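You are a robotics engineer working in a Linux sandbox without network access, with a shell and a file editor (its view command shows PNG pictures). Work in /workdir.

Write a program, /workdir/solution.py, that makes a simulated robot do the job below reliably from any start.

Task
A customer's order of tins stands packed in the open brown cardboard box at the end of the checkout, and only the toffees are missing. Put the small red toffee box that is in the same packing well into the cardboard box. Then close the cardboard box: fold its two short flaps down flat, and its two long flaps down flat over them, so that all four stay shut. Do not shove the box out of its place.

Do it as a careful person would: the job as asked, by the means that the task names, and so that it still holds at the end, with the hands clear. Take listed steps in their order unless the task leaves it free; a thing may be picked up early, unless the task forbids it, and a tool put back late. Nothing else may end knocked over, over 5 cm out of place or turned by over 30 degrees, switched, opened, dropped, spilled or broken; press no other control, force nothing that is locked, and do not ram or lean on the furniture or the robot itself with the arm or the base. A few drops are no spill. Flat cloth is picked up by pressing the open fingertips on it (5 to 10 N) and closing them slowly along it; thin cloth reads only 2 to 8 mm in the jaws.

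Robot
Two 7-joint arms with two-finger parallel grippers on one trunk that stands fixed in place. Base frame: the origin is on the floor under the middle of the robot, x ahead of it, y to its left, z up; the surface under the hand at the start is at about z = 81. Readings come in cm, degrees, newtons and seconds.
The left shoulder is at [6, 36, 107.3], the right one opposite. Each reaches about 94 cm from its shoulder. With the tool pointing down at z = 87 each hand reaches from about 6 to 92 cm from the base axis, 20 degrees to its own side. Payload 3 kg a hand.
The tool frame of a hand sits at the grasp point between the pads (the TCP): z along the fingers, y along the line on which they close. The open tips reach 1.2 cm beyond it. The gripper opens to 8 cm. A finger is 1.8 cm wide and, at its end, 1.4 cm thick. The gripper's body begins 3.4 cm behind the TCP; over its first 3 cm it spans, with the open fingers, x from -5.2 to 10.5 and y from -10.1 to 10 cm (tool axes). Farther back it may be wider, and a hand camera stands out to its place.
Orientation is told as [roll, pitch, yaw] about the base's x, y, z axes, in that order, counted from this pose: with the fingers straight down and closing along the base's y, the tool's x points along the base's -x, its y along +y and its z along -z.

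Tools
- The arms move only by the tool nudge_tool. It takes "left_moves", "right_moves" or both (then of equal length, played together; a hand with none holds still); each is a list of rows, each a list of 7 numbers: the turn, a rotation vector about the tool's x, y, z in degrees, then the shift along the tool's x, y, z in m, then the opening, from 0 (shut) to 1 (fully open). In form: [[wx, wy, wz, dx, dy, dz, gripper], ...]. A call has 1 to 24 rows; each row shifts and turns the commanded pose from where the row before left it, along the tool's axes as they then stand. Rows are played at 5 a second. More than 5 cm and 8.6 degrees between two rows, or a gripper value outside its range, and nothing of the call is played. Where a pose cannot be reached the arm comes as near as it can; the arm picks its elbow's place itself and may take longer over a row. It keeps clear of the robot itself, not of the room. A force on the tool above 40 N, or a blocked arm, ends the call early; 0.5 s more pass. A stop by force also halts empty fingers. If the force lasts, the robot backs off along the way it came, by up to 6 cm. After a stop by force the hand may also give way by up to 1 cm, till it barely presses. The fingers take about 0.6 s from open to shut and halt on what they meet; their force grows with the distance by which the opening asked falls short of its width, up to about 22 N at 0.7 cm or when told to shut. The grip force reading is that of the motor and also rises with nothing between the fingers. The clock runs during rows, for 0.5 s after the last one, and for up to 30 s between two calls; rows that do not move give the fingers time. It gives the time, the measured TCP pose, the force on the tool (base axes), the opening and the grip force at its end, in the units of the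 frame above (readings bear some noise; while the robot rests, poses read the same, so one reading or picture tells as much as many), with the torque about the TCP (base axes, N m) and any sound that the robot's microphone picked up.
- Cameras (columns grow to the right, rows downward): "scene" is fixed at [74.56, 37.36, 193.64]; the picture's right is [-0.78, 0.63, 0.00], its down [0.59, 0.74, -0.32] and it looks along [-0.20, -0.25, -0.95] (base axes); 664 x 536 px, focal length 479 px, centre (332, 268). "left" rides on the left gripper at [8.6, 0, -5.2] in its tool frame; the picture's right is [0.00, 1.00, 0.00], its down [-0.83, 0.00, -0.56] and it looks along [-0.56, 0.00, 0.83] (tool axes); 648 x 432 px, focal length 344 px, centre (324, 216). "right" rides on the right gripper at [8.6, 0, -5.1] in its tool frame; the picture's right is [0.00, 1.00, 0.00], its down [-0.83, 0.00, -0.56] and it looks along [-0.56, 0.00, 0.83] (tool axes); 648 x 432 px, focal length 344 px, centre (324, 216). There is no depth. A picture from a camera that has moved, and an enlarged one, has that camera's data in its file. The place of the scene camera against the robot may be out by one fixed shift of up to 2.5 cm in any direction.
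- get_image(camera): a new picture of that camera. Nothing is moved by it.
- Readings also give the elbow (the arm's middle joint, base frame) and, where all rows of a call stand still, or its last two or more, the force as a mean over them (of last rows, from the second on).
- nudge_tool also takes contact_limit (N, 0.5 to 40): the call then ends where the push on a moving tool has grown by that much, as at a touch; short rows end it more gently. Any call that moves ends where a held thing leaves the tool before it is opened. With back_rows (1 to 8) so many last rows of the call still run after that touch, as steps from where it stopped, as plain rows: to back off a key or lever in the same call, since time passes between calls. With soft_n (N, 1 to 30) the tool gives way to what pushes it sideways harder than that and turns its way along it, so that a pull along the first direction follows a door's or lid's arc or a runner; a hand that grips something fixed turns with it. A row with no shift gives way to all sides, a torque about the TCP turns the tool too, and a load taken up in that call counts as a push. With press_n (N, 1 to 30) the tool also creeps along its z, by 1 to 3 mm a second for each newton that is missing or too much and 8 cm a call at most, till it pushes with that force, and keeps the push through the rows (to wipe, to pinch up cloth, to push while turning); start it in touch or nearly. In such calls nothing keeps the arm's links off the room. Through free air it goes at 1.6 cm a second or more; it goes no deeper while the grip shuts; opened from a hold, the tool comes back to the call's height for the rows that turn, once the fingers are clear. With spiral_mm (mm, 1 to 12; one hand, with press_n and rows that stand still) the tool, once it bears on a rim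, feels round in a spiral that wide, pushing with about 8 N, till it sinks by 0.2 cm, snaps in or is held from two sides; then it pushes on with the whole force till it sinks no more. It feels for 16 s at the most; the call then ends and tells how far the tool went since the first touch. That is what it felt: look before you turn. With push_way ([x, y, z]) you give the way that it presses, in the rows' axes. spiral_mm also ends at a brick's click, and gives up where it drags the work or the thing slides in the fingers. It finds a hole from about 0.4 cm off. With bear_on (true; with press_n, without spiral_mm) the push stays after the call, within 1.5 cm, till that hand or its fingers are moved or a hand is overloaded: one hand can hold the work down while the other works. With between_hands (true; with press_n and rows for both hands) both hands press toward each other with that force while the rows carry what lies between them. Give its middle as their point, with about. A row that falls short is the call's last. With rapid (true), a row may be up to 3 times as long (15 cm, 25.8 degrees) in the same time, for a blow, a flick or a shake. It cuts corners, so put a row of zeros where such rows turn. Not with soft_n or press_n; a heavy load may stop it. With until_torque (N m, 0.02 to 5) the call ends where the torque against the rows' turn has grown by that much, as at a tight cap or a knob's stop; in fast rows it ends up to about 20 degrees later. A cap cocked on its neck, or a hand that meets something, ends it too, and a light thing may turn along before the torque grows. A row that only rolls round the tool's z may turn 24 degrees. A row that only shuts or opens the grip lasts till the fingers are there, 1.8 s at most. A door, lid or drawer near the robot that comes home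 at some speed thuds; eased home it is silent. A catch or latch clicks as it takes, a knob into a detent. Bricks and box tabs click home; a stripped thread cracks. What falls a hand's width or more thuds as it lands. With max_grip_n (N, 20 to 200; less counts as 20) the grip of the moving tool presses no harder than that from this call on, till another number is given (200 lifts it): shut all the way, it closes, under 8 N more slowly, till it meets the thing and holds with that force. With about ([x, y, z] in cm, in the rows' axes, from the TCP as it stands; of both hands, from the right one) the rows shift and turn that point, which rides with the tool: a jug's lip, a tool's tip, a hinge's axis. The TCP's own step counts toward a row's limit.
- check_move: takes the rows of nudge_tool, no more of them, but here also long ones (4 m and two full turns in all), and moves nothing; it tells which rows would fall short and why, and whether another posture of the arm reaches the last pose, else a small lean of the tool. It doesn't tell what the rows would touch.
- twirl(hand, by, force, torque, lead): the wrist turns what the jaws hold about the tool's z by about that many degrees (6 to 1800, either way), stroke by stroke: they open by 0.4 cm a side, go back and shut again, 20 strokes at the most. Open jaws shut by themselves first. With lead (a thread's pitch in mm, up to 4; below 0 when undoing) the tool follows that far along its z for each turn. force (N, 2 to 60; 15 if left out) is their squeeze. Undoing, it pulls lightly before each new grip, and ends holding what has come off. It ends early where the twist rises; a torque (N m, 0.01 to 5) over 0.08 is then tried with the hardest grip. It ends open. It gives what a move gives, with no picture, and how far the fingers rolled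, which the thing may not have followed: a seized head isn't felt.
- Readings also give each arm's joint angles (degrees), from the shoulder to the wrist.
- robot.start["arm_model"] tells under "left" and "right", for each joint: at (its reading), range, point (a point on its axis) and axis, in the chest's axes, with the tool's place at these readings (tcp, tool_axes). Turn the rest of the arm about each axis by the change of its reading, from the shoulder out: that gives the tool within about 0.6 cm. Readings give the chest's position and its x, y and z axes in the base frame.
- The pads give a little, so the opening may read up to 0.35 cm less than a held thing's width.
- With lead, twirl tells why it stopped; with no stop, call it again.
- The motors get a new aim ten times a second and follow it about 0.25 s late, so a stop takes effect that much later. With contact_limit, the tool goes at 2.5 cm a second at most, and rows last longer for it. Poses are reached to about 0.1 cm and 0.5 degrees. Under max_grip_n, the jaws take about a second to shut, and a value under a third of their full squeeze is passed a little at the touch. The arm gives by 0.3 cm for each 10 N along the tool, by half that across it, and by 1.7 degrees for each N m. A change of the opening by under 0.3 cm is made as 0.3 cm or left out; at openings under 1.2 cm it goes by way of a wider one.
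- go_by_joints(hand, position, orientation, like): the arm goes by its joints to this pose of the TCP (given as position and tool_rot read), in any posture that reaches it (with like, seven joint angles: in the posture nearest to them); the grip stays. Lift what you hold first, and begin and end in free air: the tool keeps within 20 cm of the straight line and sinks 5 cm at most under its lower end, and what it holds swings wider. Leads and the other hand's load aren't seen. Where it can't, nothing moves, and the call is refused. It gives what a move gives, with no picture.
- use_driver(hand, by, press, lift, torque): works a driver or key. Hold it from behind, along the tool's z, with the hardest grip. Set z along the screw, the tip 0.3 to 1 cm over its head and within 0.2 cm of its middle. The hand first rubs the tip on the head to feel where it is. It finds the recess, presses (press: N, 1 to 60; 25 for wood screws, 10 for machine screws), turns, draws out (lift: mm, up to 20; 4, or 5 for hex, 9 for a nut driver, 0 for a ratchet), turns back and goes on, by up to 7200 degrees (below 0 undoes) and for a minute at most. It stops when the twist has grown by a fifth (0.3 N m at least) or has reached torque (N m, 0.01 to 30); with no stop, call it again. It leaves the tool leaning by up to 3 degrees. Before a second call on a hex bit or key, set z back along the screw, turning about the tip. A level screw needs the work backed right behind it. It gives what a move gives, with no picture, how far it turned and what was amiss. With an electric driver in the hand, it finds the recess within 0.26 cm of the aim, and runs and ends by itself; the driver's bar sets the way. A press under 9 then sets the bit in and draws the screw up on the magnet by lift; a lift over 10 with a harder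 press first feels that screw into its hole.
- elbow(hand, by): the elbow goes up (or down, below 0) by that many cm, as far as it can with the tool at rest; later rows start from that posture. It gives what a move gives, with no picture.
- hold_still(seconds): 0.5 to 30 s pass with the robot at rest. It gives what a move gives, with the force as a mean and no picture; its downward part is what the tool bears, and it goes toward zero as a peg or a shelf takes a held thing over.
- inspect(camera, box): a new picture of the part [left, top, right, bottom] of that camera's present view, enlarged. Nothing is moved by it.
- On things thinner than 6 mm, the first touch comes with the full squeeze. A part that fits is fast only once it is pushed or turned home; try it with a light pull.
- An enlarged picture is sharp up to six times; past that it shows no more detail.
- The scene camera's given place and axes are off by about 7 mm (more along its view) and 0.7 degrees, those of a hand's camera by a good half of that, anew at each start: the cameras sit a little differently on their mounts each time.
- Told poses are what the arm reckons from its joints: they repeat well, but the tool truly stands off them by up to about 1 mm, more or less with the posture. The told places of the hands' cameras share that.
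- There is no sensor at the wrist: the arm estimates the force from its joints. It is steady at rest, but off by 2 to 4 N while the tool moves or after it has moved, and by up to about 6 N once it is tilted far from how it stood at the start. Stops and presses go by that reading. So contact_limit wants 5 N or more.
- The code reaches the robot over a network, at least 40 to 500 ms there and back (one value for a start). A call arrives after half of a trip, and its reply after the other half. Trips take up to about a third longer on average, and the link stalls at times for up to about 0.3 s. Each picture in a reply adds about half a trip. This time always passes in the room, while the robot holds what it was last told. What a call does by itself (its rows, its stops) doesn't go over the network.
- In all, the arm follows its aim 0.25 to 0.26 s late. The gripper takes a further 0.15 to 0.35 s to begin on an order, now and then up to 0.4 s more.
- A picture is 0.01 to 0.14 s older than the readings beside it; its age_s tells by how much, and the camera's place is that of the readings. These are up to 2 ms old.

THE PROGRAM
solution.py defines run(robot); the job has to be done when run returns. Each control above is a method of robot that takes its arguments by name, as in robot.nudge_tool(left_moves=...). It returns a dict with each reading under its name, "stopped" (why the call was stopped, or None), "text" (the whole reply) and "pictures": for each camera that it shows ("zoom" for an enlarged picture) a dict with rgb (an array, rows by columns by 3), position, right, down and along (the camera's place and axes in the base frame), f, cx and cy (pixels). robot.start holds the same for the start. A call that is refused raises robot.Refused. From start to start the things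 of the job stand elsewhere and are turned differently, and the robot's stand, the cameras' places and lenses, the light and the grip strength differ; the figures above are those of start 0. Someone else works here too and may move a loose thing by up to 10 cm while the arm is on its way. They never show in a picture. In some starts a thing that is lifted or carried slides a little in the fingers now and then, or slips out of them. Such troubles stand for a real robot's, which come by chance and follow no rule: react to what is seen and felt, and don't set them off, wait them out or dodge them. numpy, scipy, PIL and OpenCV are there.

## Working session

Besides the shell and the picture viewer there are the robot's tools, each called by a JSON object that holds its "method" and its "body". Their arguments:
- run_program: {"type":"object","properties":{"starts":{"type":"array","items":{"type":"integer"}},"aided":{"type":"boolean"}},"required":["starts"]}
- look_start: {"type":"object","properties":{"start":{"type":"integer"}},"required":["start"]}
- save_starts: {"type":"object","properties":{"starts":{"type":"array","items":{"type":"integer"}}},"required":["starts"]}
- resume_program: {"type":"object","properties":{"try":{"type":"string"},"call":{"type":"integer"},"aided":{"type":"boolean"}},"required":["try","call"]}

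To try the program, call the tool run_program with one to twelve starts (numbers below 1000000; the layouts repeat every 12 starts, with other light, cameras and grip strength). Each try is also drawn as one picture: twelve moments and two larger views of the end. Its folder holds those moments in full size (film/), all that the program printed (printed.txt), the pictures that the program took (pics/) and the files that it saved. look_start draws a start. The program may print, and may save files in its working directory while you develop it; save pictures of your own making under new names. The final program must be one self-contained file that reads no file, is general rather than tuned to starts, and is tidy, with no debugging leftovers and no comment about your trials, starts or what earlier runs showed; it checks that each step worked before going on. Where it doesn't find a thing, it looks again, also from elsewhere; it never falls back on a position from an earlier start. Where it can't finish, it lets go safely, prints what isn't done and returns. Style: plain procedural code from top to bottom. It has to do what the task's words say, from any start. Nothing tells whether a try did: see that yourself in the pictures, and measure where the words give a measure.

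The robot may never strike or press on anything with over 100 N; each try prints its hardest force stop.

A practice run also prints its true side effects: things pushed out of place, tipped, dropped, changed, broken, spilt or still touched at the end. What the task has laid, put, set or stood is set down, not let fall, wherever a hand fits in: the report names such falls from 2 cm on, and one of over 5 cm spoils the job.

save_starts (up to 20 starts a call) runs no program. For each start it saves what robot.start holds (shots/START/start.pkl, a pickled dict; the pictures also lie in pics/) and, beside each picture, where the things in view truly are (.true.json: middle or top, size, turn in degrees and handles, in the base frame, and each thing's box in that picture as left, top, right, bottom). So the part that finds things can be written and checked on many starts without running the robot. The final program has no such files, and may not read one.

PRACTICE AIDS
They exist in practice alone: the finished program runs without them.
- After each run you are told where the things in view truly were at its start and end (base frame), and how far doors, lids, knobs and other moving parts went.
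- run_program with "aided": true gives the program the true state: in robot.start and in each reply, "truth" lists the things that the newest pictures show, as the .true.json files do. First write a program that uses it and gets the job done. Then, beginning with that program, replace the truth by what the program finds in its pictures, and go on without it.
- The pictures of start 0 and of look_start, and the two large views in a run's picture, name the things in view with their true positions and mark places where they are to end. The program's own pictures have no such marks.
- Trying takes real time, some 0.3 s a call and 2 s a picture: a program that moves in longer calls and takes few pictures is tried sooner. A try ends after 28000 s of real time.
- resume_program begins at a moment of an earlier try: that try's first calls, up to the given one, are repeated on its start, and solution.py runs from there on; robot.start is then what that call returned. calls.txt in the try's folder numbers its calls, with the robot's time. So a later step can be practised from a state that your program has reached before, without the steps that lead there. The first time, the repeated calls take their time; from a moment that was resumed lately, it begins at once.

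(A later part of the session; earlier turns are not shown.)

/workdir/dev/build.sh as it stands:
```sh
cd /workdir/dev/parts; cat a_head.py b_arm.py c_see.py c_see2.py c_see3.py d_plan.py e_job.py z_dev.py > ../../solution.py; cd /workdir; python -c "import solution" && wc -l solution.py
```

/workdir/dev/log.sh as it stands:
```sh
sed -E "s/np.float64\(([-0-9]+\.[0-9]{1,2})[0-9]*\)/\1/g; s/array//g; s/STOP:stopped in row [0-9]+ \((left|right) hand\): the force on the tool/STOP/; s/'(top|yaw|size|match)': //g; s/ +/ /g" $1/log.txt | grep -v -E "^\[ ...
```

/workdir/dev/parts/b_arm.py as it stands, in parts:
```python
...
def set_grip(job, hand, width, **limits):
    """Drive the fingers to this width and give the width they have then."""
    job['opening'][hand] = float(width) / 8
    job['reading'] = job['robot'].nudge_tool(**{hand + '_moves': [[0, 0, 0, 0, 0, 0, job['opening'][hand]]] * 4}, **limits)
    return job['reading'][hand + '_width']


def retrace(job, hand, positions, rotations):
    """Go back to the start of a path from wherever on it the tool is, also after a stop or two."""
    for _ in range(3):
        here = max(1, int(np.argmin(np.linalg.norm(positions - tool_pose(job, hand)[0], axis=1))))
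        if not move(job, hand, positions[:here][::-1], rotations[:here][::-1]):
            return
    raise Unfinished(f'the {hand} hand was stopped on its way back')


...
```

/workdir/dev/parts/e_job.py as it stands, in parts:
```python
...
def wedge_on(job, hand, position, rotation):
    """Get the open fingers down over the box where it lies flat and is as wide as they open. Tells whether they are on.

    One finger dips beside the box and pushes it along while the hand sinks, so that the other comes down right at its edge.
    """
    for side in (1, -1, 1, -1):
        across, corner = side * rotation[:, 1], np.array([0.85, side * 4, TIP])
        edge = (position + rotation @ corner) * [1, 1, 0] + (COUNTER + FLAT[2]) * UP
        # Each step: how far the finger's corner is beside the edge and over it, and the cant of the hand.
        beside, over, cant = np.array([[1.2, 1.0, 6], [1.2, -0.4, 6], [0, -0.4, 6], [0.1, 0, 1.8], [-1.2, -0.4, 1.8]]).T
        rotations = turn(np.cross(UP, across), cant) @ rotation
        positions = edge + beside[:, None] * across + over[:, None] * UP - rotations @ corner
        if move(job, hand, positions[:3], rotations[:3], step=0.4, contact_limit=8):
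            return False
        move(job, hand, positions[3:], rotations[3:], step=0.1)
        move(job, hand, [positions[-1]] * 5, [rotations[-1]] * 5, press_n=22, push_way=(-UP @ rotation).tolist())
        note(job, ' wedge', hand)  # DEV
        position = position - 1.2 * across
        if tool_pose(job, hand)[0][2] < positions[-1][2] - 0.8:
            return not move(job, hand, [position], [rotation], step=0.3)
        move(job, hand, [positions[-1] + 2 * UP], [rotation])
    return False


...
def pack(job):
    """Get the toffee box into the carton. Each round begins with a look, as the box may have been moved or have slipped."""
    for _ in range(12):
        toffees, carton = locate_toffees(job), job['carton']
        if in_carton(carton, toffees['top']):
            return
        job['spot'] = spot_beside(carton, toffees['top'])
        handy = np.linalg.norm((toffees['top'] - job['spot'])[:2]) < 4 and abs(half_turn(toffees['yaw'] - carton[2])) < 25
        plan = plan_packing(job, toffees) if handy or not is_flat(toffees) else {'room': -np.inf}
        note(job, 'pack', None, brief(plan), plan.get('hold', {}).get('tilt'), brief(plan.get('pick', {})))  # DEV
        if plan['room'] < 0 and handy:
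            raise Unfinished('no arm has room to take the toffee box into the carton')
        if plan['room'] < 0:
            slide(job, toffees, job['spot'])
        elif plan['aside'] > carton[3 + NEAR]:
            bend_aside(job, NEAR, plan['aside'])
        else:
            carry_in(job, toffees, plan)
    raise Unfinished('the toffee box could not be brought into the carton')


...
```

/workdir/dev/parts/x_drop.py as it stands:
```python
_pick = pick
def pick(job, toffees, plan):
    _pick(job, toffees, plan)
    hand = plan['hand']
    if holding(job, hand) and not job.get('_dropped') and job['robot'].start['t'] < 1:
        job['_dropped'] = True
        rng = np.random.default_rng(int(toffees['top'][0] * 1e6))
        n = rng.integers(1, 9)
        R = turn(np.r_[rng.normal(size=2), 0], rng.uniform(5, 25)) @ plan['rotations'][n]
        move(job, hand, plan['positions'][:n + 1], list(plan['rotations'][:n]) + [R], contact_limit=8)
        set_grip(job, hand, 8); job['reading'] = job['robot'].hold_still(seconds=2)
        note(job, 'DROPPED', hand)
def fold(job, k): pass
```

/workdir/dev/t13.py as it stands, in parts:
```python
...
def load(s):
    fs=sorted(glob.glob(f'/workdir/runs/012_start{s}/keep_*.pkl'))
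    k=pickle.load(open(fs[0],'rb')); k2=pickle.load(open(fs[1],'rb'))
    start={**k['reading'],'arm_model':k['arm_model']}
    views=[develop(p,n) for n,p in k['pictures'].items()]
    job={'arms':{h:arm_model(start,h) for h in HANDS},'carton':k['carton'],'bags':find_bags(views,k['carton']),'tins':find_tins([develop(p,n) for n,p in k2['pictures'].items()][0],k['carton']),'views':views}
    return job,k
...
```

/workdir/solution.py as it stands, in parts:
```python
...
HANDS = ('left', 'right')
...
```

```bash
cd /workdir; python - <<'EOF'
import pickle,glob
for d in sorted(glob.glob('runs/012_*'))[:12]+['runs/024_start45','runs/018_start45']:
    R=[pickle.load(open(f,'rb'))['reading'] for f in sorted(glob.glob(d+'/keep_*.pkl'))][:14]
    print(d[-10:],'L',*[round(r['left_width']*100-800) for r in R],' R',*[round(r['right_width']*100-800) for r in R])
EOF
```

```text
12_start48 L 2 2 2 2 2 2 2 2 2  R 2 2 2 2 2 2 2 2 2
12_start49 L -1 -1 -1 -1 -1 -1 -1 -1 -1 -1  R -1 -1 -1 -1 -1 -1 -1 -1 -1 -1
12_start50 L 0 0 0 0 0 0 0 0 0  R 0 0 0 0 0 0 0 0 0
12_start51 L 0 0 0 0 0 0 0 0 0  R 0 0 0 0 0 0 0 0 0
12_start52 L 1 1 1 1 1 1 1 1 1 1  R 1 1 1 1 1 1 1 1 1 1
12_start53 L 2 2 2 2 2 2 2 2 2 2  R 2 2 2 2 2 2 2 2 2 2
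12_start54 L -1 -1 -1 -1 -1 -1 -1 -1 -1 -1  R -1 -1 -1 -1 -1 -1 -1 -1 -1 -1
12_start55 L 1 1 1 1 1 1 1 1 1 1  R 1 1 1 1 1 1 1 1 1 1
12_start56 L 1 1 1 1 1 1 1 1 1 1  R 1 1 1 1 -5 -5 -5 -5 -5 -5
12_start57 L 0 0 0 0 0 0 0 0 0 0 0  R 0 0 0 0 0 0 0 0 0 0 0
12_start58 L 1 1 1 1 1 1 1 1 1 1  R 1 1 1 1 1 1 1 1 1 1
12_start59 L 0 0 0 -6 -6 -6 -6 -6 -6  R 0 0 0 0 0 0 0 0 0
24_start45 L 0 0 0 0 0 0 0 0 0 0 0 0 0 0  R -4 -4 -4 -4 -4 -4 -4 -4 -4 -4 -4 -4 -4 -4
18_start45 L 0 0 0 0 0 0 0 0 0 0 0 0 0 0  R -4 -4 -4 -4 -4 -4 -4 -4 -4 -4 -4 -4 -4 -4
```

```bash
cd /workdir; cat > dev/parts/x_open.py <<'EOF'
def run(robot):
    def g(ws,**kw): return robot.nudge_tool(right_moves=[[0,0,0,0,0,0,w/8] for w in ws],**kw)['right_width']
    for kw in ({},{'max_grip_n':200},{'max_grip_n':20}):
        print(kw)
        for w in (0,3,5.5,7,7.4,7.65):
            out=[]
            for ws in ([8]*4,[8]*4,[8],[8],np.linspace(w,8,6).tolist()):
                g([w]*4,**kw); out.append(round(g(ws)*100-800))
            print(w,out,end='; ')
    print('hold',robot.hold_still(seconds=20)['right_width'])
EOF
bash dev/build.sh; cat dev/parts/x_open.py >> solution.py
```

```text
1137 solution.py
```

{"method": "resume_program", "body": {"try": "019_start45", "call": 55, "aided": true}}

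```text
start 45: the program ran to its end; ended at 513 s after 181 calls; force stops 0; side effects: none; picture: runs/026_start45/film.png
truly, at the start (base frame, cm): toffee box middle [65.7, -21.2, 87.0], turned 109.0 degrees; cardboard box middle [72.7, 1.0, 92.3], turned -4.0 degrees; sixth cardboard box right flap middle [92.0, -0.3, 110.6], turned to 5.0 degrees (shut -90.0, open 60.0); sixth cardboard box left flap middle [53.2, 2.3, 110.5], turned to 7.0 degrees (shut -90.0, open 60.0); sixth cardboard box front flap middle [71.7, -13.4, 111.0], turned to 6.0 degrees (shut -90.0, open 60.0); sixth cardboard box back flap middle [73.7, 15.1, 111.0], turned to 4.0 degrees (shut -90.0, open 60.0)
truly, at the end (base frame, cm): toffee box middle [63.5, -29.1, 82.6], turned 89.0 degrees; cardboard box middle [72.7, 1.0, 92.3], turned -4.0 degrees; sixth cardboard box right flap middle [92.0, -0.3, 110.6], turned to 5.0 degrees (shut -90.0, open 60.0); sixth cardboard box left flap middle [48.6, 2.6, 107.8], turned to 53.2 degrees (shut -90.0, open 60.0); sixth cardboard box front flap middle [71.7, -13.4, 111.0], turned to 6.0 degrees (shut -90.0, open 60.0); sixth cardboard box back flap middle [73.7, 15.1, 111.0], turned to 4.0 degrees (shut -90.0, open 60.0); mint box middle [80.7, -29.6, 85.0], turned -4.0 degrees; soup tin middle [59.2, -6.1, 87.1], turned -4.0 degrees; folded carrier middle [51.6, -56.1, 108.9], turned -4.0 degrees; folded carrier middle [51.5, -58.0, 108.9], turned -4.0 degrees; folded carrier middle [51.3, -59.9, 108.9], turned -4.0 degrees; folded carrier middle [51.2, -61.8, 108.9], turned -4.0 degrees; bean tin middle [85.1, -7.9, 87.1], turned -4.0 degrees; folded carrier middle [51.1, -63.7, 108.9], turned -4.0 degrees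; lane eight printer lid middle [99.5, -51.3, 98.5], turned to -0.0 degrees (shut 0.0, open 105.0); bean tin middle [60.3, 9.9, 87.1], turned -4.0 degrees
truly, parts that move: sixth cardboard box right flap turns from -90 (shut) to 60 (open) degrees: 5 at the start, 5 to 5 on the way, 5 at the end; sixth cardboard box left flap turns from -90 (shut) to 60 (open) degrees: 7 at the start, 7 to 53.2 on the way, 53.2 at the end; sixth cardboard box front flap turns from -90 (shut) to 60 (open) degrees: 6 at the start, 6 to 6 on the way, 6 at the end; sixth cardboard box back flap turns from -90 (shut) to 60 (open) degrees: 4 at the start, 4 to 4 on the way, 4 at the end; lane eight printer lid turns from 0 (shut) to 105 (open) degrees: -0 at the start, -0 to -0 on the way, -0 at the end
{}
0 [-2, -2, -2, -2, 0]; 3 [-2, 0, -2, -4, 0]; 5.5 [-2, -2, 0, 0, 0]; 7 [0, 0, 0, 0, 0]; 7.4 [0, 0, 0, 0, -4]; 7.65 [-4, -4, -4, -4, -4]; {'max_grip_n': 200}
0 [0, -4, -4, -4, 0]; 3 [0, -2, 0, 0, 0]; 5.5 [0, 0, 0, 0, 0]; 7 [0, 0, 0, 0, -21]; 7.4 [0, 0, 0, 0, 0]; 7.65 [0, 0, 0, 0, 0]; {'max_grip_n': 20}
0 [-4, -2, 0, -4, -4]; 3 [-2, -2, 0, 0, 0]; 5.5 [0, -2, -2, -2, -2]; 7 [0, 0, 0, 0, -19]; 7.4 [0, 0, 0, 0, -10]; 7.65 [-10, -10, -10, -10, -10]; hold 7.9
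```

```bash
cd /workdir; python - <<'EOF'
p='dev/parts/b_arm.py'; s=open(p).read()
s=s.replace('''def retrace(''','''def open_wide(job, hand):
    """Open the fingers to their very stop, which a long stroke may miss by a hair."""
    widest = max(job['robot'].start[name + '_width'] for name in HANDS)
    for width in (7.0, 7.4, 6.8, 7.2):
        if job['reading'][hand + '_width'] < widest - 0.005:
            set_grip(job, hand, width)
            set_grip(job, hand, 8)


def retrace(''')
open(p,'w').write(s)
p='dev/parts/e_job.py'; s=open(p).read()
s=s.replace("""    for side in (1, -1, 1, -1):
""","""    for side in (1, -1, 1, -1):
        open_wide(job, hand)
""")
open(p,'w').write(s)
EOF
bash dev/build.sh;  cat dev/parts/x_drop.py >> solution.py; sed -i 's/for _ in range(12):/for _ in range(3):/' solution.py
```

```text
1147 solution.py
```

{"method": "resume_program", "body": {"try": "018_start45", "call": 46, "aided": true}}

```text
start 45: the program ran to its end; ended at 253 s after 62 calls; force stops 0; side effects: none; picture: runs/027_start45/film.png
truly, at the start (base frame, cm): toffee box middle [65.7, -21.2, 87.0], turned 109.0 degrees; cardboard box middle [72.7, 1.0, 92.3], turned -4.0 degrees; sixth cardboard box right flap middle [92.0, -0.3, 110.6], turned to 5.0 degrees (shut -90.0, open 60.0); sixth cardboard box left flap middle [53.2, 2.3, 110.5], turned to 7.0 degrees (shut -90.0, open 60.0); sixth cardboard box front flap middle [71.7, -13.4, 111.0], turned to 6.0 degrees (shut -90.0, open 60.0); sixth cardboard box back flap middle [73.7, 15.1, 111.0], turned to 4.0 degrees (shut -90.0, open 60.0)
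truly, at the end (base frame, cm): toffee box middle [72.7, 0.8, 87.6], turned 145.0 degrees; cardboard box middle [72.7, 1.0, 92.3], turned -4.0 degrees; sixth cardboard box right flap middle [92.0, -0.3, 110.6], turned to 5.0 degrees (shut -90.0, open 60.0); sixth cardboard box left flap middle [48.6, 2.6, 107.8], turned to 53.2 degrees (shut -90.0, open 60.0); sixth cardboard box front flap middle [71.7, -13.4, 111.0], turned to 6.0 degrees (shut -90.0, open 60.0); sixth cardboard box back flap middle [73.7, 15.1, 111.0], turned to 4.0 degrees (shut -90.0, open 60.0)
truly, parts that move: sixth cardboard box right flap turns from -90 (shut) to 60 (open) degrees: 5 at the start, 5 to 5 on the way, 5 at the end; sixth cardboard box left flap turns from -90 (shut) to 60 (open) degrees: 7 at the start, 7 to 53.2 on the way, 53.2 at the end; sixth cardboard box front flap turns from -90 (shut) to 60 (open) degrees: 6 at the start, 6 to 6 on the way, 6 at the end; sixth cardboard box back flap turns from -90 (shut) to 60 (open) degrees: 4 at the start, 4 to 4 on the way, 4 at the end; lane eight printer lid turns from 0 (shut) to 105 (open) degrees: -0 at the start, -0 to -0 on the way, -0 at the end
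The toffee box is packed and the carton is shut.
```

```bash
cd /workdir; d=$(ls -d runs/* | tail -1); echo $d; bash dev/log.sh $d | head -24
```

```text
runs/027_start45
[106] survey | C[72.7 1. -4. 53.2 5. 6. 4. ] T[63.5, -29.1, 82.6] y89.0 t90 [72.7 0.7 -4.5 51.6 5.4 6.2 3.9] 0.95
[114] toffees {([ 63. , -29.2, 84.2]), -1.32, ([12. , 8. , 3.2]), 0.67}
[114] pack hand=left aside=51.6 room=3.1 score=2.5 0 hand=right score=3.2 room=6.5 cant=0.0
[132] near r [ 62.8 -31.1 97.1] F[-1.8 0.2 1.1] w7.96 {([ 59.9, -29.3, 84.2]), 182.16, ([12. , 8. , 3.2]), 0.91}
[159] wedge r [ 63.1 -30.4 85.5] F[-6. 2. 22.2] w7.98 T[63.7, -30.5, 82.6] y91.0 t90
[183] wedge r [ 63. -29.3 84.2] F[-0.7 -1.5 5.3] w8.0 T[63.9, -29.3, 82.6] y92.0 t90
[186] grip r [ 63. -29.4 82.7] F[-0.9 -1.3 -0.6] w7.88
[188] up r [ 63. -29.4 85.7] F[-1.7 -1.2 -0.7] w7.88 T[64.1, -29.3, 85.6] y92.0 t90
[195] lifted r [ 62.8 -32.7 133. ] F[ 0.8 -2.9 -1. ] w7.88 T[63.9, -32.7, 132.9] y89.0 t90
[195] meet score=2.6 room=10.7 score=2.6 room=14.0
[195] refused l [ 32. 37.6 148.7] F[ 0.3 -1. 0.6] w8.0
[219] taken l [ 58.8 3.6 137.2] F[ 1.5 -0.5 -1.8] w3.15 T[58.7, 1.2, 135.5] y-180.0 t126 [ 0. -0. -0.1]
[221] drawn l [ 58.7 13.5 144.2] F[ 1.9 -1.2 -2.7] w3.15 T[58.6, 10.6, 142.2] y-179.0 t125
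[225] set down score=3.2 room=3.1
[240] stop l [ 72.7 0.9 103.9] F[ 1.5 -0.8 0.1] w2.73 T[72.5, 1.0, 87.8] y145.0 t177 STOP:stopped in row 11 (left hand): the held thing left the tool; heard=thud
[240] set l [ 72.7 0.9 103.9] F[ 1.5 -0.8 0.1] w2.73 STOP:stopped in row 11 (left hand): the held thing left the tool; heard=thud [-0. 0.2 12.3]
[246] survey T[72.7, 0.8, 87.6] y145.0 t180 [72.8 0.7 -4.5 51.7 5.4 6.4 3.7] 0.93
[248] toffees {([72.6, 0.6, 93.6]), -34.93, ([ 8. , 3.2, 12. ]), 0.78}
```

```bash
cd /workdir; sed -n 55,85p runs/027_start45/calls.txt | tr '\n' ';'; cat > dev/parts/x_open.py <<'EOF'
def run(robot):
    def g(ws,**kw): return robot.nudge_tool(right_moves=[[0,0,0,0,0,0,w/8] for w in ws],**kw)['right_width']
    for w in (7,7.4,6.5,7.6):
      for mode in range(2):
        out=[]
        for i in range(5):
            g([0]*2); a=g([8]*4)
            if mode==0: b=g([w]*4); c=g([8]*4)
            else: b=g([w]); c=g([8])
            out.append((round(a*100-800),round((b-w)*100),round(c*100-800)))
        print(w,mode,*out)
EOF
bash dev/build.sh; cat dev/parts/x_open.py >> solution.py
```

```text
55 131.8 s get_image;56 136.7 s nudge_tool;57 138.8 s nudge_tool;58 140.6 s nudge_tool;59 142.4 s nudge_tool;60 144.2 s nudge_tool;61 146.0 s nudge_tool;62 147.6 s nudge_tool;63 149.2 s nudge_tool;64 150.8 s nudge_tool;65 154.0 s nudge_tool;66 157.8 s nudge_tool;67 159.4 s nudge_tool;68 160.2 s nudge_tool;69 162.2 s nudge_tool;70 164.0 s nudge_tool;71 165.7 s nudge_tool;72 167.5 s nudge_tool;73 169.5 s nudge_tool;74 171.3 s nudge_tool;75 172.8 s nudge_tool;76 174.5 s nudge_tool;77 177.3 s nudge_tool;78 181.1 s nudge_tool;79 182.7 s nudge_tool;80 184.3 s nudge_tool;81 186.3 s nudge_tool;82 188.1 s nudge_tool;83 193.5 s nudge_tool;84 194.6 s nudge_tool;85 196.9 s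 go_by_joints;1147 solution.py
```

View /workdir/runs/027_start45/film.png

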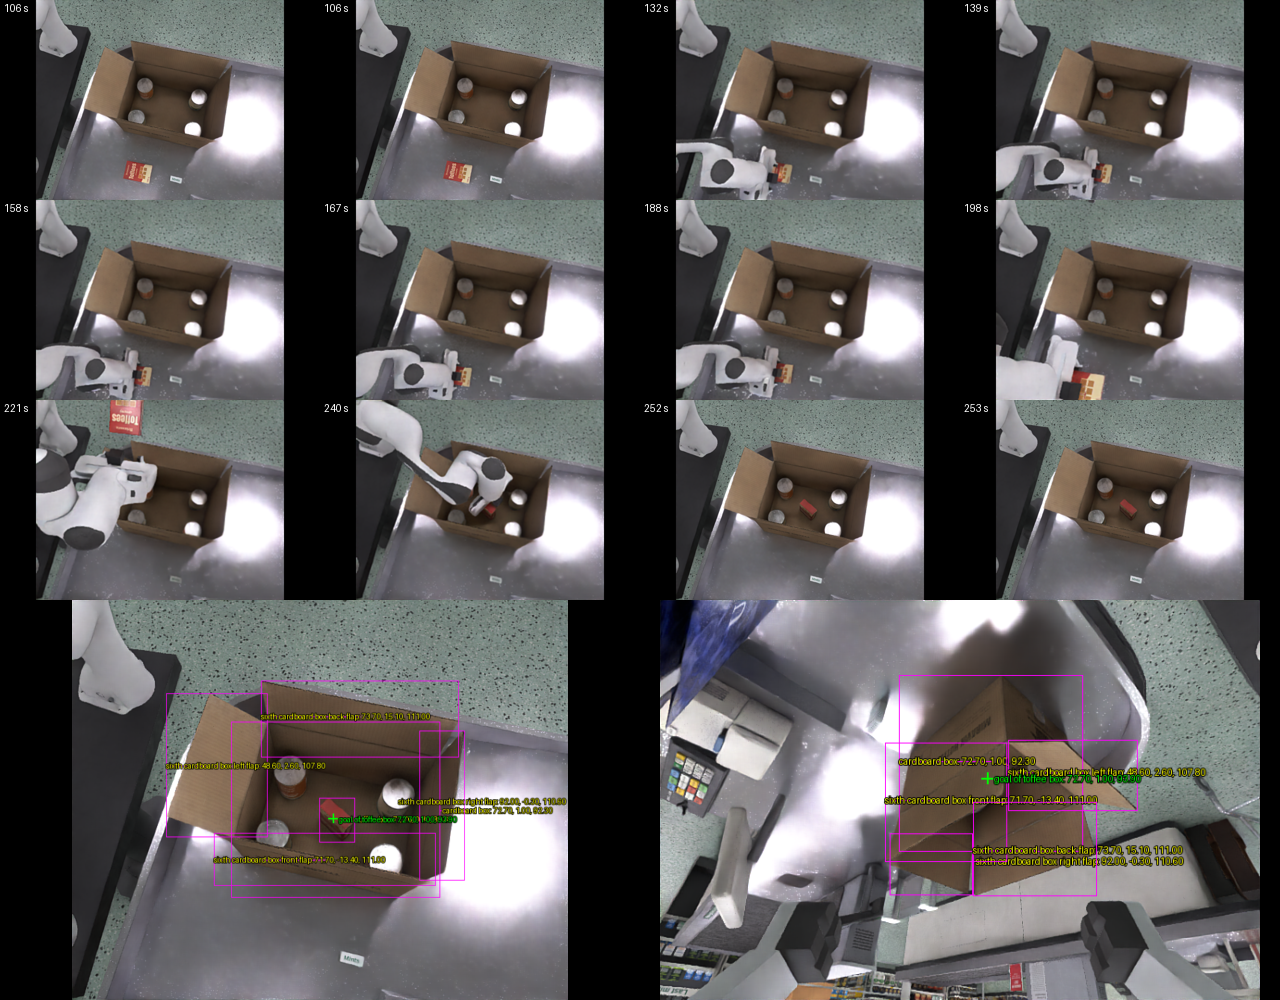

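{"method": "resume_program", "body": {"try": "019_start45", "call": 55, "aided": true}}

```text
start 45: the program ran to its end; ended at 504 s after 160 calls; force stops 0; side effects: none; picture: runs/028_start45/film.png
truly, at the start (base frame, cm): toffee box middle [65.7, -21.2, 87.0], turned 109.0 degrees; cardboard box middle [72.7, 1.0, 92.3], turned -4.0 degrees; sixth cardboard box right flap middle [92.0, -0.3, 110.6], turned to 5.0 degrees (shut -90.0, open 60.0); sixth cardboard box left flap middle [53.2, 2.3, 110.5], turned to 7.0 degrees (shut -90.0, open 60.0); sixth cardboard box front flap middle [71.7, -13.4, 111.0], turned to 6.0 degrees (shut -90.0, open 60.0); sixth cardboard box back flap middle [73.7, 15.1, 111.0], turned to 4.0 degrees (shut -90.0, open 60.0)
truly, at the end (base frame, cm): toffee box middle [63.5, -29.1, 82.6], turned 89.0 degrees; cardboard box middle [72.7, 1.0, 92.3], turned -4.0 degrees; sixth cardboard box right flap middle [92.0, -0.3, 110.6], turned to 5.0 degrees (shut -90.0, open 60.0); sixth cardboard box left flap middle [48.6, 2.6, 107.8], turned to 53.2 degrees (shut -90.0, open 60.0); sixth cardboard box front flap middle [71.7, -13.4, 111.0], turned to 6.0 degrees (shut -90.0, open 60.0); sixth cardboard box back flap middle [73.7, 15.1, 111.0], turned to 4.0 degrees (shut -90.0, open 60.0); mint box middle [80.7, -29.6, 85.0], turned -4.0 degrees; soup tin middle [59.2, -6.1, 87.1], turned -4.0 degrees; folded carrier middle [51.6, -56.1, 108.9], turned -4.0 degrees; folded carrier middle [51.5, -58.0, 108.9], turned -4.0 degrees; folded carrier middle [51.3, -59.9, 108.9], turned -4.0 degrees; folded carrier middle [51.2, -61.8, 108.9], turned -4.0 degrees; bean tin middle [85.1, -7.9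, 87.1], turned -4.0 degrees; folded carrier middle [51.1, -63.7, 108.9], turned -4.0 degrees; lane eight printer lid middle [99.5, -51.3, 98.5], turned to -0.0 degrees (shut 0.0, open 105.0); bean tin middle [60.3, 9.9, 87.1], turned -4.0 degrees
truly, parts that move: sixth cardboard box right flap turns from -90 (shut) to 60 (open) degrees: 5 at the start, 5 to 5 on the way, 5 at the end; sixth cardboard box left flap turns from -90 (shut) to 60 (open) degrees: 7 at the start, 7 to 53.2 on the way, 53.2 at the end; sixth cardboard box front flap turns from -90 (shut) to 60 (open) degrees: 6 at the start, 6 to 6 on the way, 6 at the end; sixth cardboard box back flap turns from -90 (shut) to 60 (open) degrees: 4 at the start, 4 to 4 on the way, 4 at the end; lane eight printer lid turns from 0 (shut) to 105 (open) degrees: -0 at the start, -0 to -0 on the way, -0 at the end
7 0 (-2, -3, -2) (0, 1, 0) (-2, -3, -2) (-4, -5, -4) (-2, -3, -2)
7 1 (0, -1, 0) (0, -1, 0) (-4, 3, 0) (0, -1, 0) (-2, -3, -2)
7.4 0 (-4, 6, -4) (-2, 8, -2) (-4, 6, -4) (-4, 6, -4) (-4, 6, -4)
7.4 1 (-2, 8, -2) (0, 10, 0) (0, 10, 0) (0, 3, 0) (-4, 6, -4)
6.5 0 (0, 1, 0) (0, 1, 0) (-4, -3, -2) (-2, 14, 0) (-4, -3, -4)
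6.5 1 (-4, 3, 0) (0, 1, 0) (-2, -1, -2) (-4, -1, -2) (-2, -1, -2)
7.6 0 (-2, -2, -2) (0, 0, 0) (-2, -2, -2) (-4, -4, -4) (-4, -4, -4)
7.6 1 (0, 0, 0) (0, 0, 0) (-2, -2, -2) (-4, -4, -4) (0, 0, 0)
```

```bash
cd /workdir; python - <<'EOF'
p='dev/parts/b_arm.py'; s=open(p).read()
s=s.replace("for width in (7.0, 7.4, 6.8, 7.2):","for width in np.linspace(5.5, 0, 14):").replace("which a long stroke may miss by a hair","which a stroke may miss by a hair")
open(p,'w').write(s)
p='dev/parts/e_job.py'; s=open(p).read()
s=s.replace("[positions[-1]] * 5, [rotations[-1]] * 5, press_n=22","[positions[-1]] * 7, [rotations[-1]] * 7, press_n=24")
open(p,'w').write(s)
EOF
bash dev/build.sh;  cat dev/parts/x_drop.py >> solution.py; sed -i 's/for _ in range(12):/for _ in range(8):/' solution.py
```

```text
1147 solution.py
```

{"method": "run_program", "body": {"starts": [48,49,50,51,52,53,54,55,56,57,58,59], "aided": true}}

```text
start 48: the program ran to its end; ended at 144 s after 49 calls; force stops 0; side effects: none; picture: runs/029_start48/film.png
truly, at the start (base frame, cm): toffee box middle [62.0, 2.0, 87.0], turned 153.0 degrees; cardboard box middle [66.1, 27.3, 92.3], turned 2.0 degrees; sixth cardboard box right flap middle [85.4, 28.0, 110.6], turned to 5.0 degrees (shut -90.0, open 60.0); sixth cardboard box left flap middle [46.6, 26.6, 110.5], turned to 7.0 degrees (shut -90.0, open 60.0); sixth cardboard box front flap middle [66.7, 12.9, 111.0], turned to 6.0 degrees (shut -90.0, open 60.0); sixth cardboard box back flap middle [65.6, 41.5, 111.0], turned to 4.0 degrees (shut -90.0, open 60.0)
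truly, at the end (base frame, cm): toffee box middle [66.6, 26.8, 87.6], turned 2.0 degrees; cardboard box middle [66.1, 27.3, 92.3], turned 2.0 degrees; sixth cardboard box right flap middle [85.4, 28.0, 110.6], turned to 5.0 degrees (shut -90.0, open 60.0); sixth cardboard box left flap middle [46.6, 26.6, 110.5], turned to 7.0 degrees (shut -90.0, open 60.0); sixth cardboard box front flap middle [66.7, 12.9, 111.0], turned to 6.0 degrees (shut -90.0, open 60.0); sixth cardboard box back flap middle [65.6, 41.5, 111.0], turned to 4.0 degrees (shut -90.0, open 60.0)
truly, parts that move: sixth cardboard box right flap turns from -90 (shut) to 60 (open) degrees: 5 at the start, 5 to 5 on the way, 5 at the end; sixth cardboard box left flap turns from -90 (shut) to 60 (open) degrees: 7 at the start, 7 to 7 on the way, 7 at the end; sixth cardboard box front flap turns from -90 (shut) to 60 (open) degrees: 6 at the start, 6 to 6 on the way, 6 at the end; sixth cardboard box back flap turns from -90 (shut) to 60 (open) degrees: 4 at the start, 4 to 4 on the way, 4 at the end
The toffee box is packed and the carton is shut.

start 49: the program ran to its end; ended at 370 s after 121 calls; force stops 1, the hardest at 40 N; side effects: none; picture: runs/029_start49/film.png
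truly, at the start (base frame, cm): toffee box middle [59.4, -15.5, 87.0], turned 165.0 degrees; cardboard box middle [67.4, 9.1, 92.3], turned -5.0 degrees; sixth cardboard box right flap middle [86.6, 7.4, 110.6], turned to 5.0 degrees (shut -90.0, open 60.0); sixth cardboard box left flap middle [47.9, 10.9, 110.5], turned to 7.0 degrees (shut -90.0, open 60.0); sixth cardboard box front flap middle [66.1, -5.2, 111.0], turned to 6.0 degrees (shut -90.0, open 60.0); sixth cardboard box back flap middle [68.7, 23.2, 111.0], turned to 4.0 degrees (shut -90.0, open 60.0)
truly, at the end (base frame, cm): toffee box middle [64.3, 9.8, 87.6], turned 55.0 degrees; cardboard box middle [67.4, 9.1, 92.3], turned -5.0 degrees; sixth cardboard box right flap middle [86.6, 7.4, 110.6], turned to 5.0 degrees (shut -90.0, open 60.0); sixth cardboard box left flap middle [44.7, 11.2, 109.3], turned to 36.5 degrees (shut -90.0, open 60.0); sixth cardboard box front flap middle [66.4, -1.8, 110.5], turned to -23.5 degrees (shut -90.0, open 60.0); sixth cardboard box back flap middle [68.7, 23.3, 111.0], turned to 4.0 degrees (shut -90.0, open 60.0)
truly, parts that move: sixth cardboard box right flap turns from -90 (shut) to 60 (open) degrees: 5 at the start, 5 to 5 on the way, 5 at the end; sixth cardboard box left flap turns from -90 (shut) to 60 (open) degrees: 7 at the start, 7 to 36.5 on the way, 36.5 at the end; sixth cardboard box front flap turns from -90 (shut) to 60 (open) degrees: 6 at the start, -23.5 to 6 on the way, -23.5 at the end; sixth cardboard box back flap turns from -90 (shut) to 60 (open) degrees: 4 at the start, 4 to 4 on the way, 4 at the end
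The toffee box is packed and the carton is shut.

start 50: the program ran to its end; ended at 286 s after 93 calls; force stops 0; side effects: toffee was dropped, not set down; toffee box was let fall 33 cm into its place; picture: runs/029_start50/film.png
truly, at the start (base frame, cm): toffee box middle [60.1, -19.3, 87.0], turned -44.0 degrees; cardboard box middle [65.7, 14.3, 92.3], turned -5.0 degrees; sixth cardboard box right flap middle [84.9, 12.6, 110.6], turned to 5.0 degrees (shut -90.0, open 60.0); sixth cardboard box left flap middle [46.2, 16.1, 110.5], turned to 7.0 degrees (shut -90.0, open 60.0); sixth cardboard box front flap middle [64.4, 0.0, 111.0], turned to 6.0 degrees (shut -90.0, open 60.0); sixth cardboard box back flap middle [67.0, 28.5, 111.0], turned to 4.0 degrees (shut -90.0, open 60.0)
truly, at the end (base frame, cm): toffee box middle [56.5, -16.4, 85.0], turned -48.0 degrees; cardboard box middle [65.7, 14.3, 92.3], turned -5.0 degrees; sixth cardboard box right flap middle [84.9, 12.6, 110.6], turned to 5.0 degrees (shut -90.0, open 60.0); sixth cardboard box left flap middle [43.2, 16.4, 109.4], turned to 34.6 degrees (shut -90.0, open 60.0); sixth cardboard box front flap middle [64.4, 0.0, 111.0], turned to 6.0 degrees (shut -90.0, open 60.0); sixth cardboard box back flap middle [67.0, 28.5, 111.0], turned to 4.0 degrees (shut -90.0, open 60.0)
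truly, parts that move: sixth cardboard box right flap turns from -90 (shut) to 60 (open) degrees: 5 at the start, 5 to 5 on the way, 5 at the end; sixth cardboard box left flap turns from -90 (shut) to 60 (open) degrees: 7 at the start, 5 to 34.6 on the way, 34.6 at the end; sixth cardboard box front flap turns from -90 (shut) to 60 (open) degrees: 6 at the start, 6 to 6 on the way, 6 at the end; sixth cardboard box back flap turns from -90 (shut) to 60 (open) degrees: 4 at the start, 4 to 4 on the way, 4 at the end; lane eight printer lid turns from 0 (shut) to 105 (open) degrees: -0 at the start, -0 to -0 on the way, -0 at the end
Not done: packing the toffee box and closing the carton; it found no way there; nothing moved.

start 51: the program ran to its end; ended at 256 s after 82 calls; force stops 0; side effects: none; picture: runs/029_start51/film.png
truly, at the start (base frame, cm): toffee box middle [54.3, -14.0, 87.0], turned -101.0 degrees; cardboard box middle [67.6, 16.7, 92.3], turned 5.0 degrees; sixth cardboard box right flap middle [86.8, 18.4, 110.6], turned to 5.0 degrees (shut -90.0, open 60.0); sixth cardboard box left flap middle [48.1, 15.0, 110.5], turned to 7.0 degrees (shut -90.0, open 60.0); sixth cardboard box front flap middle [68.8, 2.4, 111.0], turned to 6.0 degrees (shut -90.0, open 60.0); sixth cardboard box back flap middle [66.4, 30.8, 111.0], turned to 4.0 degrees (shut -90.0, open 60.0)
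truly, at the end (base frame, cm): toffee box middle [66.5, 16.8, 85.6], turned 171.0 degrees; cardboard box middle [67.6, 16.7, 92.3], turned 5.0 degrees; sixth cardboard box right flap middle [86.8, 18.4, 110.6], turned to 5.0 degrees (shut -90.0, open 60.0); sixth cardboard box left flap middle [48.1, 15.0, 110.5], turned to 7.0 degrees (shut -90.0, open 60.0); sixth cardboard box front flap middle [68.8, 2.4, 111.0], turned to 6.0 degrees (shut -90.0, open 60.0); sixth cardboard box back flap middle [66.4, 30.8, 111.0], turned to 4.0 degrees (shut -90.0, open 60.0)
truly, parts that move: sixth cardboard box right flap turns from -90 (shut) to 60 (open) degrees: 5 at the start, 5 to 5 on the way, 5 at the end; sixth cardboard box left flap turns from -90 (shut) to 60 (open) degrees: 7 at the start, 7 to 7 on the way, 7 at the end; sixth cardboard box front flap turns from -90 (shut) to 60 (open) degrees: 6 at the start, 6 to 6 on the way, 6 at the end; sixth cardboard box back flap turns from -90 (shut) to 60 (open) degrees: 4 at the start, 4 to 4 on the way, 4 at the end
The toffee box is packed and the carton is shut.

start 52: the program ran to its end; ended at 292 s after 103 calls; force stops 0; side effects: none; picture: runs/029_start52/film.png
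truly, at the start (base frame, cm): toffee box middle [61.4, -20.3, 87.0], turned -179.0 degrees; cardboard box middle [70.9, 18.1, 92.3], turned -4.0 degrees; sixth cardboard box right flap middle [90.1, 16.6, 110.6], turned to 5.0 degrees (shut -90.0, open 60.0); sixth cardboard box left flap middle [51.4, 19.5, 110.5], turned to 7.0 degrees (shut -90.0, open 60.0); sixth cardboard box front flap middle [69.8, 3.7, 111.0], turned to 6.0 degrees (shut -90.0, open 60.0); sixth cardboard box back flap middle [71.9, 32.2, 111.0], turned to 4.0 degrees (shut -90.0, open 60.0)
truly, at the end (base frame, cm): toffee box middle [72.7, 17.8, 85.6], turned -15.0 degrees; cardboard box middle [70.9, 18.1, 92.3], turned -4.0 degrees; sixth cardboard box right flap middle [90.1, 16.6, 110.6], turned to 5.0 degrees (shut -90.0, open 60.0); sixth cardboard box left flap middle [48.3, 19.7, 109.3], turned to 35.7 degrees (shut -90.0, open 60.0); sixth cardboard box front flap middle [69.8, 3.7, 111.0], turned to 6.0 degrees (shut -90.0, open 60.0); sixth cardboard box back flap middle [71.9, 32.2, 111.0], turned to 4.0 degrees (shut -90.0, open 60.0)
truly, parts that move: sixth cardboard box right flap turns from -90 (shut) to 60 (open) degrees: 5 at the start, 5 to 5 on the way, 5 at the end; sixth cardboard box left flap turns from -90 (shut) to 60 (open) degrees: 7 at the start, 7 to 35.7 on the way, 35.7 at the end; sixth cardboard box front flap turns from -90 (shut) to 60 (open) degrees: 6 at the start, 6 to 6 on the way, 6 at the end; sixth cardboard box back flap turns from -90 (shut) to 60 (open) degrees: 4 at the start, 4 to 4 on the way, 4 at the end; lane eight printer lid turns from 0 (shut) to 105 (open) degrees: -0 at the start, -0 to -0 on the way, -0 at the end
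The toffee box is packed and the carton is shut.

start 53: the program ran to its end; ended at 169 s after 56 calls; force stops 0; side effects: none; picture: runs/029_start53/film.png
truly, at the start (base frame, cm): toffee box middle [48.0, -13.0, 87.0], turned -112.0 degrees; cardboard box middle [70.4, 6.6, 92.3], turned -7.0 degrees; sixth cardboard box right flap middle [89.5, 4.4, 110.6], turned to 5.0 degrees (shut -90.0, open 60.0); sixth cardboard box left flap middle [51.0, 8.9, 110.5], turned to 7.0 degrees (shut -90.0, open 60.0); sixth cardboard box front flap middle [68.7, -7.7, 111.0], turned to 6.0 degrees (shut -90.0, open 60.0); sixth cardboard box back flap middle [72.0, 20.7, 111.0], turned to 4.0 degrees (shut -90.0, open 60.0); folded carrier middle [51.6, -55.0, 108.9], turned -7.0 degrees
truly, at the end (base frame, cm): toffee box middle [74.0, 6.2, 87.6], turned -37.0 degrees; cardboard box middle [70.4, 6.6, 92.3], turned -7.0 degrees; sixth cardboard box right flap middle [89.5, 4.4, 110.6], turned to 5.0 degrees (shut -90.0, open 60.0); sixth cardboard box left flap middle [47.9, 9.2, 109.4], turned to 34.8 degrees (shut -90.0, open 60.0); sixth cardboard box front flap middle [68.7, -7.7, 111.0], turned to 6.0 degrees (shut -90.0, open 60.0); sixth cardboard box back flap middle [72.0, 20.7, 111.0], turned to 4.0 degrees (shut -90.0, open 60.0)
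truly, parts that move: sixth cardboard box right flap turns from -90 (shut) to 60 (open) degrees: 5 at the start, 5 to 5 on the way, 5 at the end; sixth cardboard box left flap turns from -90 (shut) to 60 (open) degrees: 7 at the start, 7 to 34.8 on the way, 34.8 at the end; sixth cardboard box front flap turns from -90 (shut) to 60 (open) degrees: 6 at the start, 6 to 6 on the way, 6 at the end; sixth cardboard box back flap turns from -90 (shut) to 60 (open) degrees: 4 at the start, 4 to 4 on the way, 4 at the end
The toffee box is packed and the carton is shut.

start 54: the program ran to its end; ended at 319 s after 108 calls; force stops 2, the hardest at 131 N; side effects: toffee was dropped, not set down; picture: runs/029_start54/film.png
truly, at the start (base frame, cm): toffee box middle [55.5, -32.9, 87.0], turned 102.0 degrees; cardboard box middle [64.0, 1.6, 92.3], turned -1.0 degrees; sixth cardboard box right flap middle [83.3, 1.2, 110.6], turned to 5.0 degrees (shut -90.0, open 60.0); sixth cardboard box left flap middle [44.5, 2.1, 110.5], turned to 7.0 degrees (shut -90.0, open 60.0); sixth cardboard box front flap middle [63.6, -12.8, 111.0], turned to 6.0 degrees (shut -90.0, open 60.0); sixth cardboard box back flap middle [64.3, 15.8, 111.0], turned to 4.0 degrees (shut -90.0, open 60.0); folded carrier middle [51.1, -53.3, 108.9], turned -2.0 degrees
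truly, at the end (base frame, cm): toffee box middle [57.0, -28.6, 82.6], turned 56.0 degrees; cardboard box middle [64.0, 1.6, 92.3], turned -1.0 degrees; sixth cardboard box right flap middle [83.3, 1.2, 110.6], turned to 5.0 degrees (shut -90.0, open 60.0); sixth cardboard box left flap middle [39.7, 2.2, 107.7], turned to 55.0 degrees (shut -90.0, open 60.0); sixth cardboard box front flap middle [63.6, -12.8, 111.0], turned to 6.0 degrees (shut -90.0, open 60.0); sixth cardboard box back flap middle [64.3, 15.8, 111.0], turned to 4.0 degrees (shut -90.0, open 60.0)
truly, parts that move: sixth cardboard box right flap turns from -90 (shut) to 60 (open) degrees: 5 at the start, 5 to 5 on the way, 5 at the end; sixth cardboard box left flap turns from -90 (shut) to 60 (open) degrees: 7 at the start, 7 to 55 on the way, 55 at the end; sixth cardboard box front flap turns from -90 (shut) to 60 (open) degrees: 6 at the start, 6 to 6 on the way, 6 at the end; sixth cardboard box back flap turns from -90 (shut) to 60 (open) degrees: 4 at the start, 4 to 4 on the way, 4 at the end; lane eight printer lid turns from 0 (shut) to 105 (open) degrees: -0 at the start, -0 to -0 on the way, -0 at the end
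Not done: packing the toffee box and closing the carton; the toffee box could not be brought into the carton.

start 55: the program ran to its end; ended at 329 s after 112 calls; force stops 1, the hardest at 40 N; side effects: toffee was dropped, not set down; toffee box was let fall 38 cm into its place; picture: runs/029_start55/film.png
truly, at the start (base frame, cm): toffee box middle [43.3, -30.4, 87.0], turned 120.0 degrees; cardboard box middle [64.3, -4.4, 92.3], turned -4.0 degrees; sixth cardboard box right flap middle [83.6, -5.7, 110.6], turned to 5.0 degrees (shut -90.0, open 60.0); sixth cardboard box left flap middle [44.8, -3.0, 110.5], turned to 7.0 degrees (shut -90.0, open 60.0); sixth cardboard box front flap middle [63.3, -18.7, 111.0], turned to 6.0 degrees (shut -90.0, open 60.0); sixth cardboard box back flap middle [65.3, 9.8, 111.0], turned to 4.0 degrees (shut -90.0, open 60.0); folded carrier middle [49.1, -56.2, 108.9], turned -4.0 degrees; folded carrier middle [49.0, -58.1, 108.9], turned -4.0 degrees; folded carrier middle [48.8, -60.0, 108.9], turned -4.0 degrees; folded carrier middle [48.7, -61.9, 108.9], turned -4.0 degrees
truly, at the end (base frame, cm): toffee box middle [36.9, -43.7, 82.6], turned 109.0 degrees; cardboard box middle [64.3, -4.4, 92.3], turned -4.0 degrees; sixth cardboard box right flap middle [83.6, -5.7, 110.6], turned to 5.0 degrees (shut -90.0, open 60.0); sixth cardboard box left flap middle [41.8, -2.8, 109.4], turned to 34.5 degrees (shut -90.0, open 60.0); sixth cardboard box front flap middle [63.3, -18.7, 111.0], turned to 6.0 degrees (shut -90.0, open 60.0); sixth cardboard box back flap middle [65.3, 9.8, 111.0], turned to 4.0 degrees (shut -90.0, open 60.0)
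truly, parts that move: sixth cardboard box right flap turns from -90 (shut) to 60 (open) degrees: 5 at the start, 5 to 5 on the way, 5 at the end; sixth cardboard box left flap turns from -90 (shut) to 60 (open) degrees: 7 at the start, 7 to 34.5 on the way, 34.5 at the end; sixth cardboard box front flap turns from -90 (shut) to 60 (open) degrees: 6 at the start, 6 to 6 on the way, 6 at the end; sixth cardboard box back flap turns from -90 (shut) to 60 (open) degrees: 4 at the start, 4 to 4 on the way, 4 at the end
Not done: packing the toffee box and closing the carton; the toffee box could not be brought into the carton.

start 56: the program ran to its end; ended at 350 s after 110 calls; force stops 8, the hardest at 87 N; side effects: none; picture: runs/029_start56/film.png
truly, at the start (base frame, cm): toffee box middle [42.5, -30.1, 87.0], turned 41.0 degrees; cardboard box middle [63.7, -10.2, 92.3], turned -7.0 degrees; sixth cardboard box right flap middle [82.8, -12.5, 110.6], turned to 5.0 degrees (shut -90.0, open 60.0); sixth cardboard box left flap middle [44.3, -7.9, 110.5], turned to 7.0 degrees (shut -90.0, open 60.0); sixth cardboard box front flap middle [62.0, -24.5, 111.0], turned to 6.0 degrees (shut -90.0, open 60.0); sixth cardboard box back flap middle [65.4, 3.9, 111.0], turned to 4.0 degrees (shut -90.0, open 60.0); folded carrier middle [46.3, -59.1, 108.9], turned -7.0 degrees
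truly, at the end (base frame, cm): toffee box middle [37.1, -29.8, 82.6], turned 68.0 degrees; cardboard box middle [63.7, -10.2, 92.3], turned -7.0 degrees; sixth cardboard box right flap middle [82.8, -12.5, 110.6], turned to 5.0 degrees (shut -90.0, open 60.0); sixth cardboard box left flap middle [41.4, -7.5, 109.5], turned to 33.0 degrees (shut -90.0, open 60.0); sixth cardboard box front flap middle [62.0, -24.5, 111.0], turned to 6.0 degrees (shut -90.0, open 60.0); sixth cardboard box back flap middle [65.4, 3.9, 111.0], turned to 4.0 degrees (shut -90.0, open 60.0)
truly, parts that move: sixth cardboard box right flap turns from -90 (shut) to 60 (open) degrees: 5 at the start, 5 to 5 on the way, 5 at the end; sixth cardboard box left flap turns from -90 (shut) to 60 (open) degrees: 7 at the start, 7 to 33 on the way, 33 at the end; sixth cardboard box front flap turns from -90 (shut) to 60 (open) degrees: 6 at the start, 6 to 6 on the way, 6 at the end; sixth cardboard box back flap turns from -90 (shut) to 60 (open) degrees: 4 at the start, 4 to 4 on the way, 4 at the end
Not done: packing the toffee box and closing the carton; the toffee box could not be brought into the carton.

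start 57: the program ran to its end; ended at 316 s after 108 calls; force stops 2, the hardest at 40 N; side effects: none; picture: runs/029_start57/film.png
truly, at the start (base frame, cm): toffee box middle [65.7, -21.2, 87.0], turned 109.0 degrees; cardboard box middle [72.7, 1.0, 92.3], turned -4.0 degrees; sixth cardboard box right flap middle [92.0, -0.3, 110.6], turned to 5.0 degrees (shut -90.0, open 60.0); sixth cardboard box left flap middle [53.2, 2.3, 110.5], turned to 7.0 degrees (shut -90.0, open 60.0); sixth cardboard box front flap middle [71.7, -13.4, 111.0], turned to 6.0 degrees (shut -90.0, open 60.0); sixth cardboard box back flap middle [73.7, 15.2, 111.0], turned to 4.0 degrees (shut -90.0, open 60.0)
truly, at the end (base frame, cm): toffee box middle [69.5, -2.0, 87.6], turned 57.0 degrees; cardboard box middle [72.7, 1.0, 92.3], turned -4.0 degrees; sixth cardboard box right flap middle [92.0, -0.3, 110.6], turned to 5.0 degrees (shut -90.0, open 60.0); sixth cardboard box left flap middle [48.6, 2.7, 107.8], turned to 53.4 degrees (shut -90.0, open 60.0); sixth cardboard box front flap middle [71.7, -13.4, 111.0], turned to 6.0 degrees (shut -90.0, open 60.0); sixth cardboard box back flap middle [73.7, 15.2, 111.0], turned to 4.0 degrees (shut -90.0, open 60.0)
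truly, parts that move: sixth cardboard box right flap turns from -90 (shut) to 60 (open) degrees: 5 at the start, 5 to 5 on the way, 5 at the end; sixth cardboard box left flap turns from -90 (shut) to 60 (open) degrees: 7 at the start, 7 to 53.4 on the way, 53.4 at the end; sixth cardboard box front flap turns from -90 (shut) to 60 (open) degrees: 6 at the start, 6 to 6 on the way, 6 at the end; sixth cardboard box back flap turns from -90 (shut) to 60 (open) degrees: 4 at the start, 4 to 4 on the way, 4 at the end; lane eight printer lid turns from 0 (shut) to 105 (open) degrees: -0 at the start, -0 to -0 on the way, -0 at the end
The toffee box is packed and the carton is shut.

start 58: the program ran to its end; ended at 167 s after 58 calls; force stops 0; side effects: none; picture: runs/029_start58/film.png
truly, at the start (base frame, cm): toffee box middle [50.6, -16.0, 87.0], turned 128.0 degrees; cardboard box middle [68.6, 16.6, 92.3], turned -3.0 degrees; sixth cardboard box right flap middle [87.9, 15.7, 110.6], turned to 5.0 degrees (shut -90.0, open 60.0); sixth cardboard box left flap middle [49.1, 17.6, 110.5], turned to 7.0 degrees (shut -90.0, open 60.0); sixth cardboard box front flap middle [67.9, 2.2, 111.0], turned to 6.0 degrees (shut -90.0, open 60.0); sixth cardboard box back flap middle [69.3, 30.8, 111.0], turned to 4.0 degrees (shut -90.0, open 60.0)
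truly, at the end (base frame, cm): toffee box middle [68.5, 16.9, 85.6], turned -45.0 degrees; cardboard box middle [68.6, 16.6, 92.3], turned -3.0 degrees; sixth cardboard box right flap middle [87.9, 15.7, 110.6], turned to 5.0 degrees (shut -90.0, open 60.0); sixth cardboard box left flap middle [45.8, 17.7, 109.3], turned to 36.6 degrees (shut -90.0, open 60.0); sixth cardboard box front flap middle [67.9, 2.2, 111.0], turned to 6.0 degrees (shut -90.0, open 60.0); sixth cardboard box back flap middle [69.3, 30.8, 111.0], turned to 4.0 degrees (shut -90.0, open 60.0)
truly, parts that move: sixth cardboard box right flap turns from -90 (shut) to 60 (open) degrees: 5 at the start, 5 to 5 on the way, 5 at the end; sixth cardboard box left flap turns from -90 (shut) to 60 (open) degrees: 7 at the start, 7 to 36.6 on the way, 36.6 at the end; sixth cardboard box front flap turns from -90 (shut) to 60 (open) degrees: 6 at the start, 6 to 6 on the way, 6 at the end; sixth cardboard box back flap turns from -90 (shut) to 60 (open) degrees: 4 at the start, 4 to 4 on the way, 4 at the end
The toffee box is packed and the carton is shut.

start 59: the program ran to its end; ended at 222 s after 75 calls; force stops 0; side effects: none; picture: runs/029_start59/film.png
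truly, at the start (base frame, cm): toffee box middle [53.6, -6.8, 87.0], turned 109.0 degrees; cardboard box middle [67.5, 23.0, 92.3], turned 4.0 degrees; sixth cardboard box right flap middle [86.7, 24.3, 110.6], turned to 5.0 degrees (shut -90.0, open 60.0); sixth cardboard box left flap middle [48.0, 21.6, 110.5], turned to 7.0 degrees (shut -90.0, open 60.0); sixth cardboard box front flap middle [68.4, 8.6, 111.0], turned to 6.0 degrees (shut -90.0, open 60.0); sixth cardboard box back flap middle [66.5, 37.1, 111.0], turned to 4.0 degrees (shut -90.0, open 60.0)
truly, at the end (base frame, cm): toffee box middle [67.3, 23.5, 87.6], turned -176.0 degrees; cardboard box middle [67.5, 23.0, 92.3], turned 4.0 degrees; sixth cardboard box right flap middle [86.7, 24.3, 110.6], turned to 5.0 degrees (shut -90.0, open 60.0); sixth cardboard box left flap middle [48.0, 21.6, 110.5], turned to 7.0 degrees (shut -90.0, open 60.0); sixth cardboard box front flap middle [68.4, 8.6, 111.0], turned to 6.0 degrees (shut -90.0, open 60.0); sixth cardboard box back flap middle [66.5, 37.1, 111.0], turned to 4.0 degrees (shut -90.0, open 60.0)
truly, parts that move: sixth cardboard box right flap turns from -90 (shut) to 60 (open) degrees: 5 at the start, 5 to 5 on the way, 5 at the end; sixth cardboard box left flap turns from -90 (shut) to 60 (open) degrees: 7 at the start, 7 to 7 on the way, 7 at the end; sixth cardboard box front flap turns from -90 (shut) to 60 (open) degrees: 6 at the start, 6 to 6 on the way, 6 at the end; sixth cardboard box back flap turns from -90 (shut) to 60 (open) degrees: 4 at the start, 4 to 4 on the way, 4 at the end
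The toffee box is packed and the carton is shut.
```

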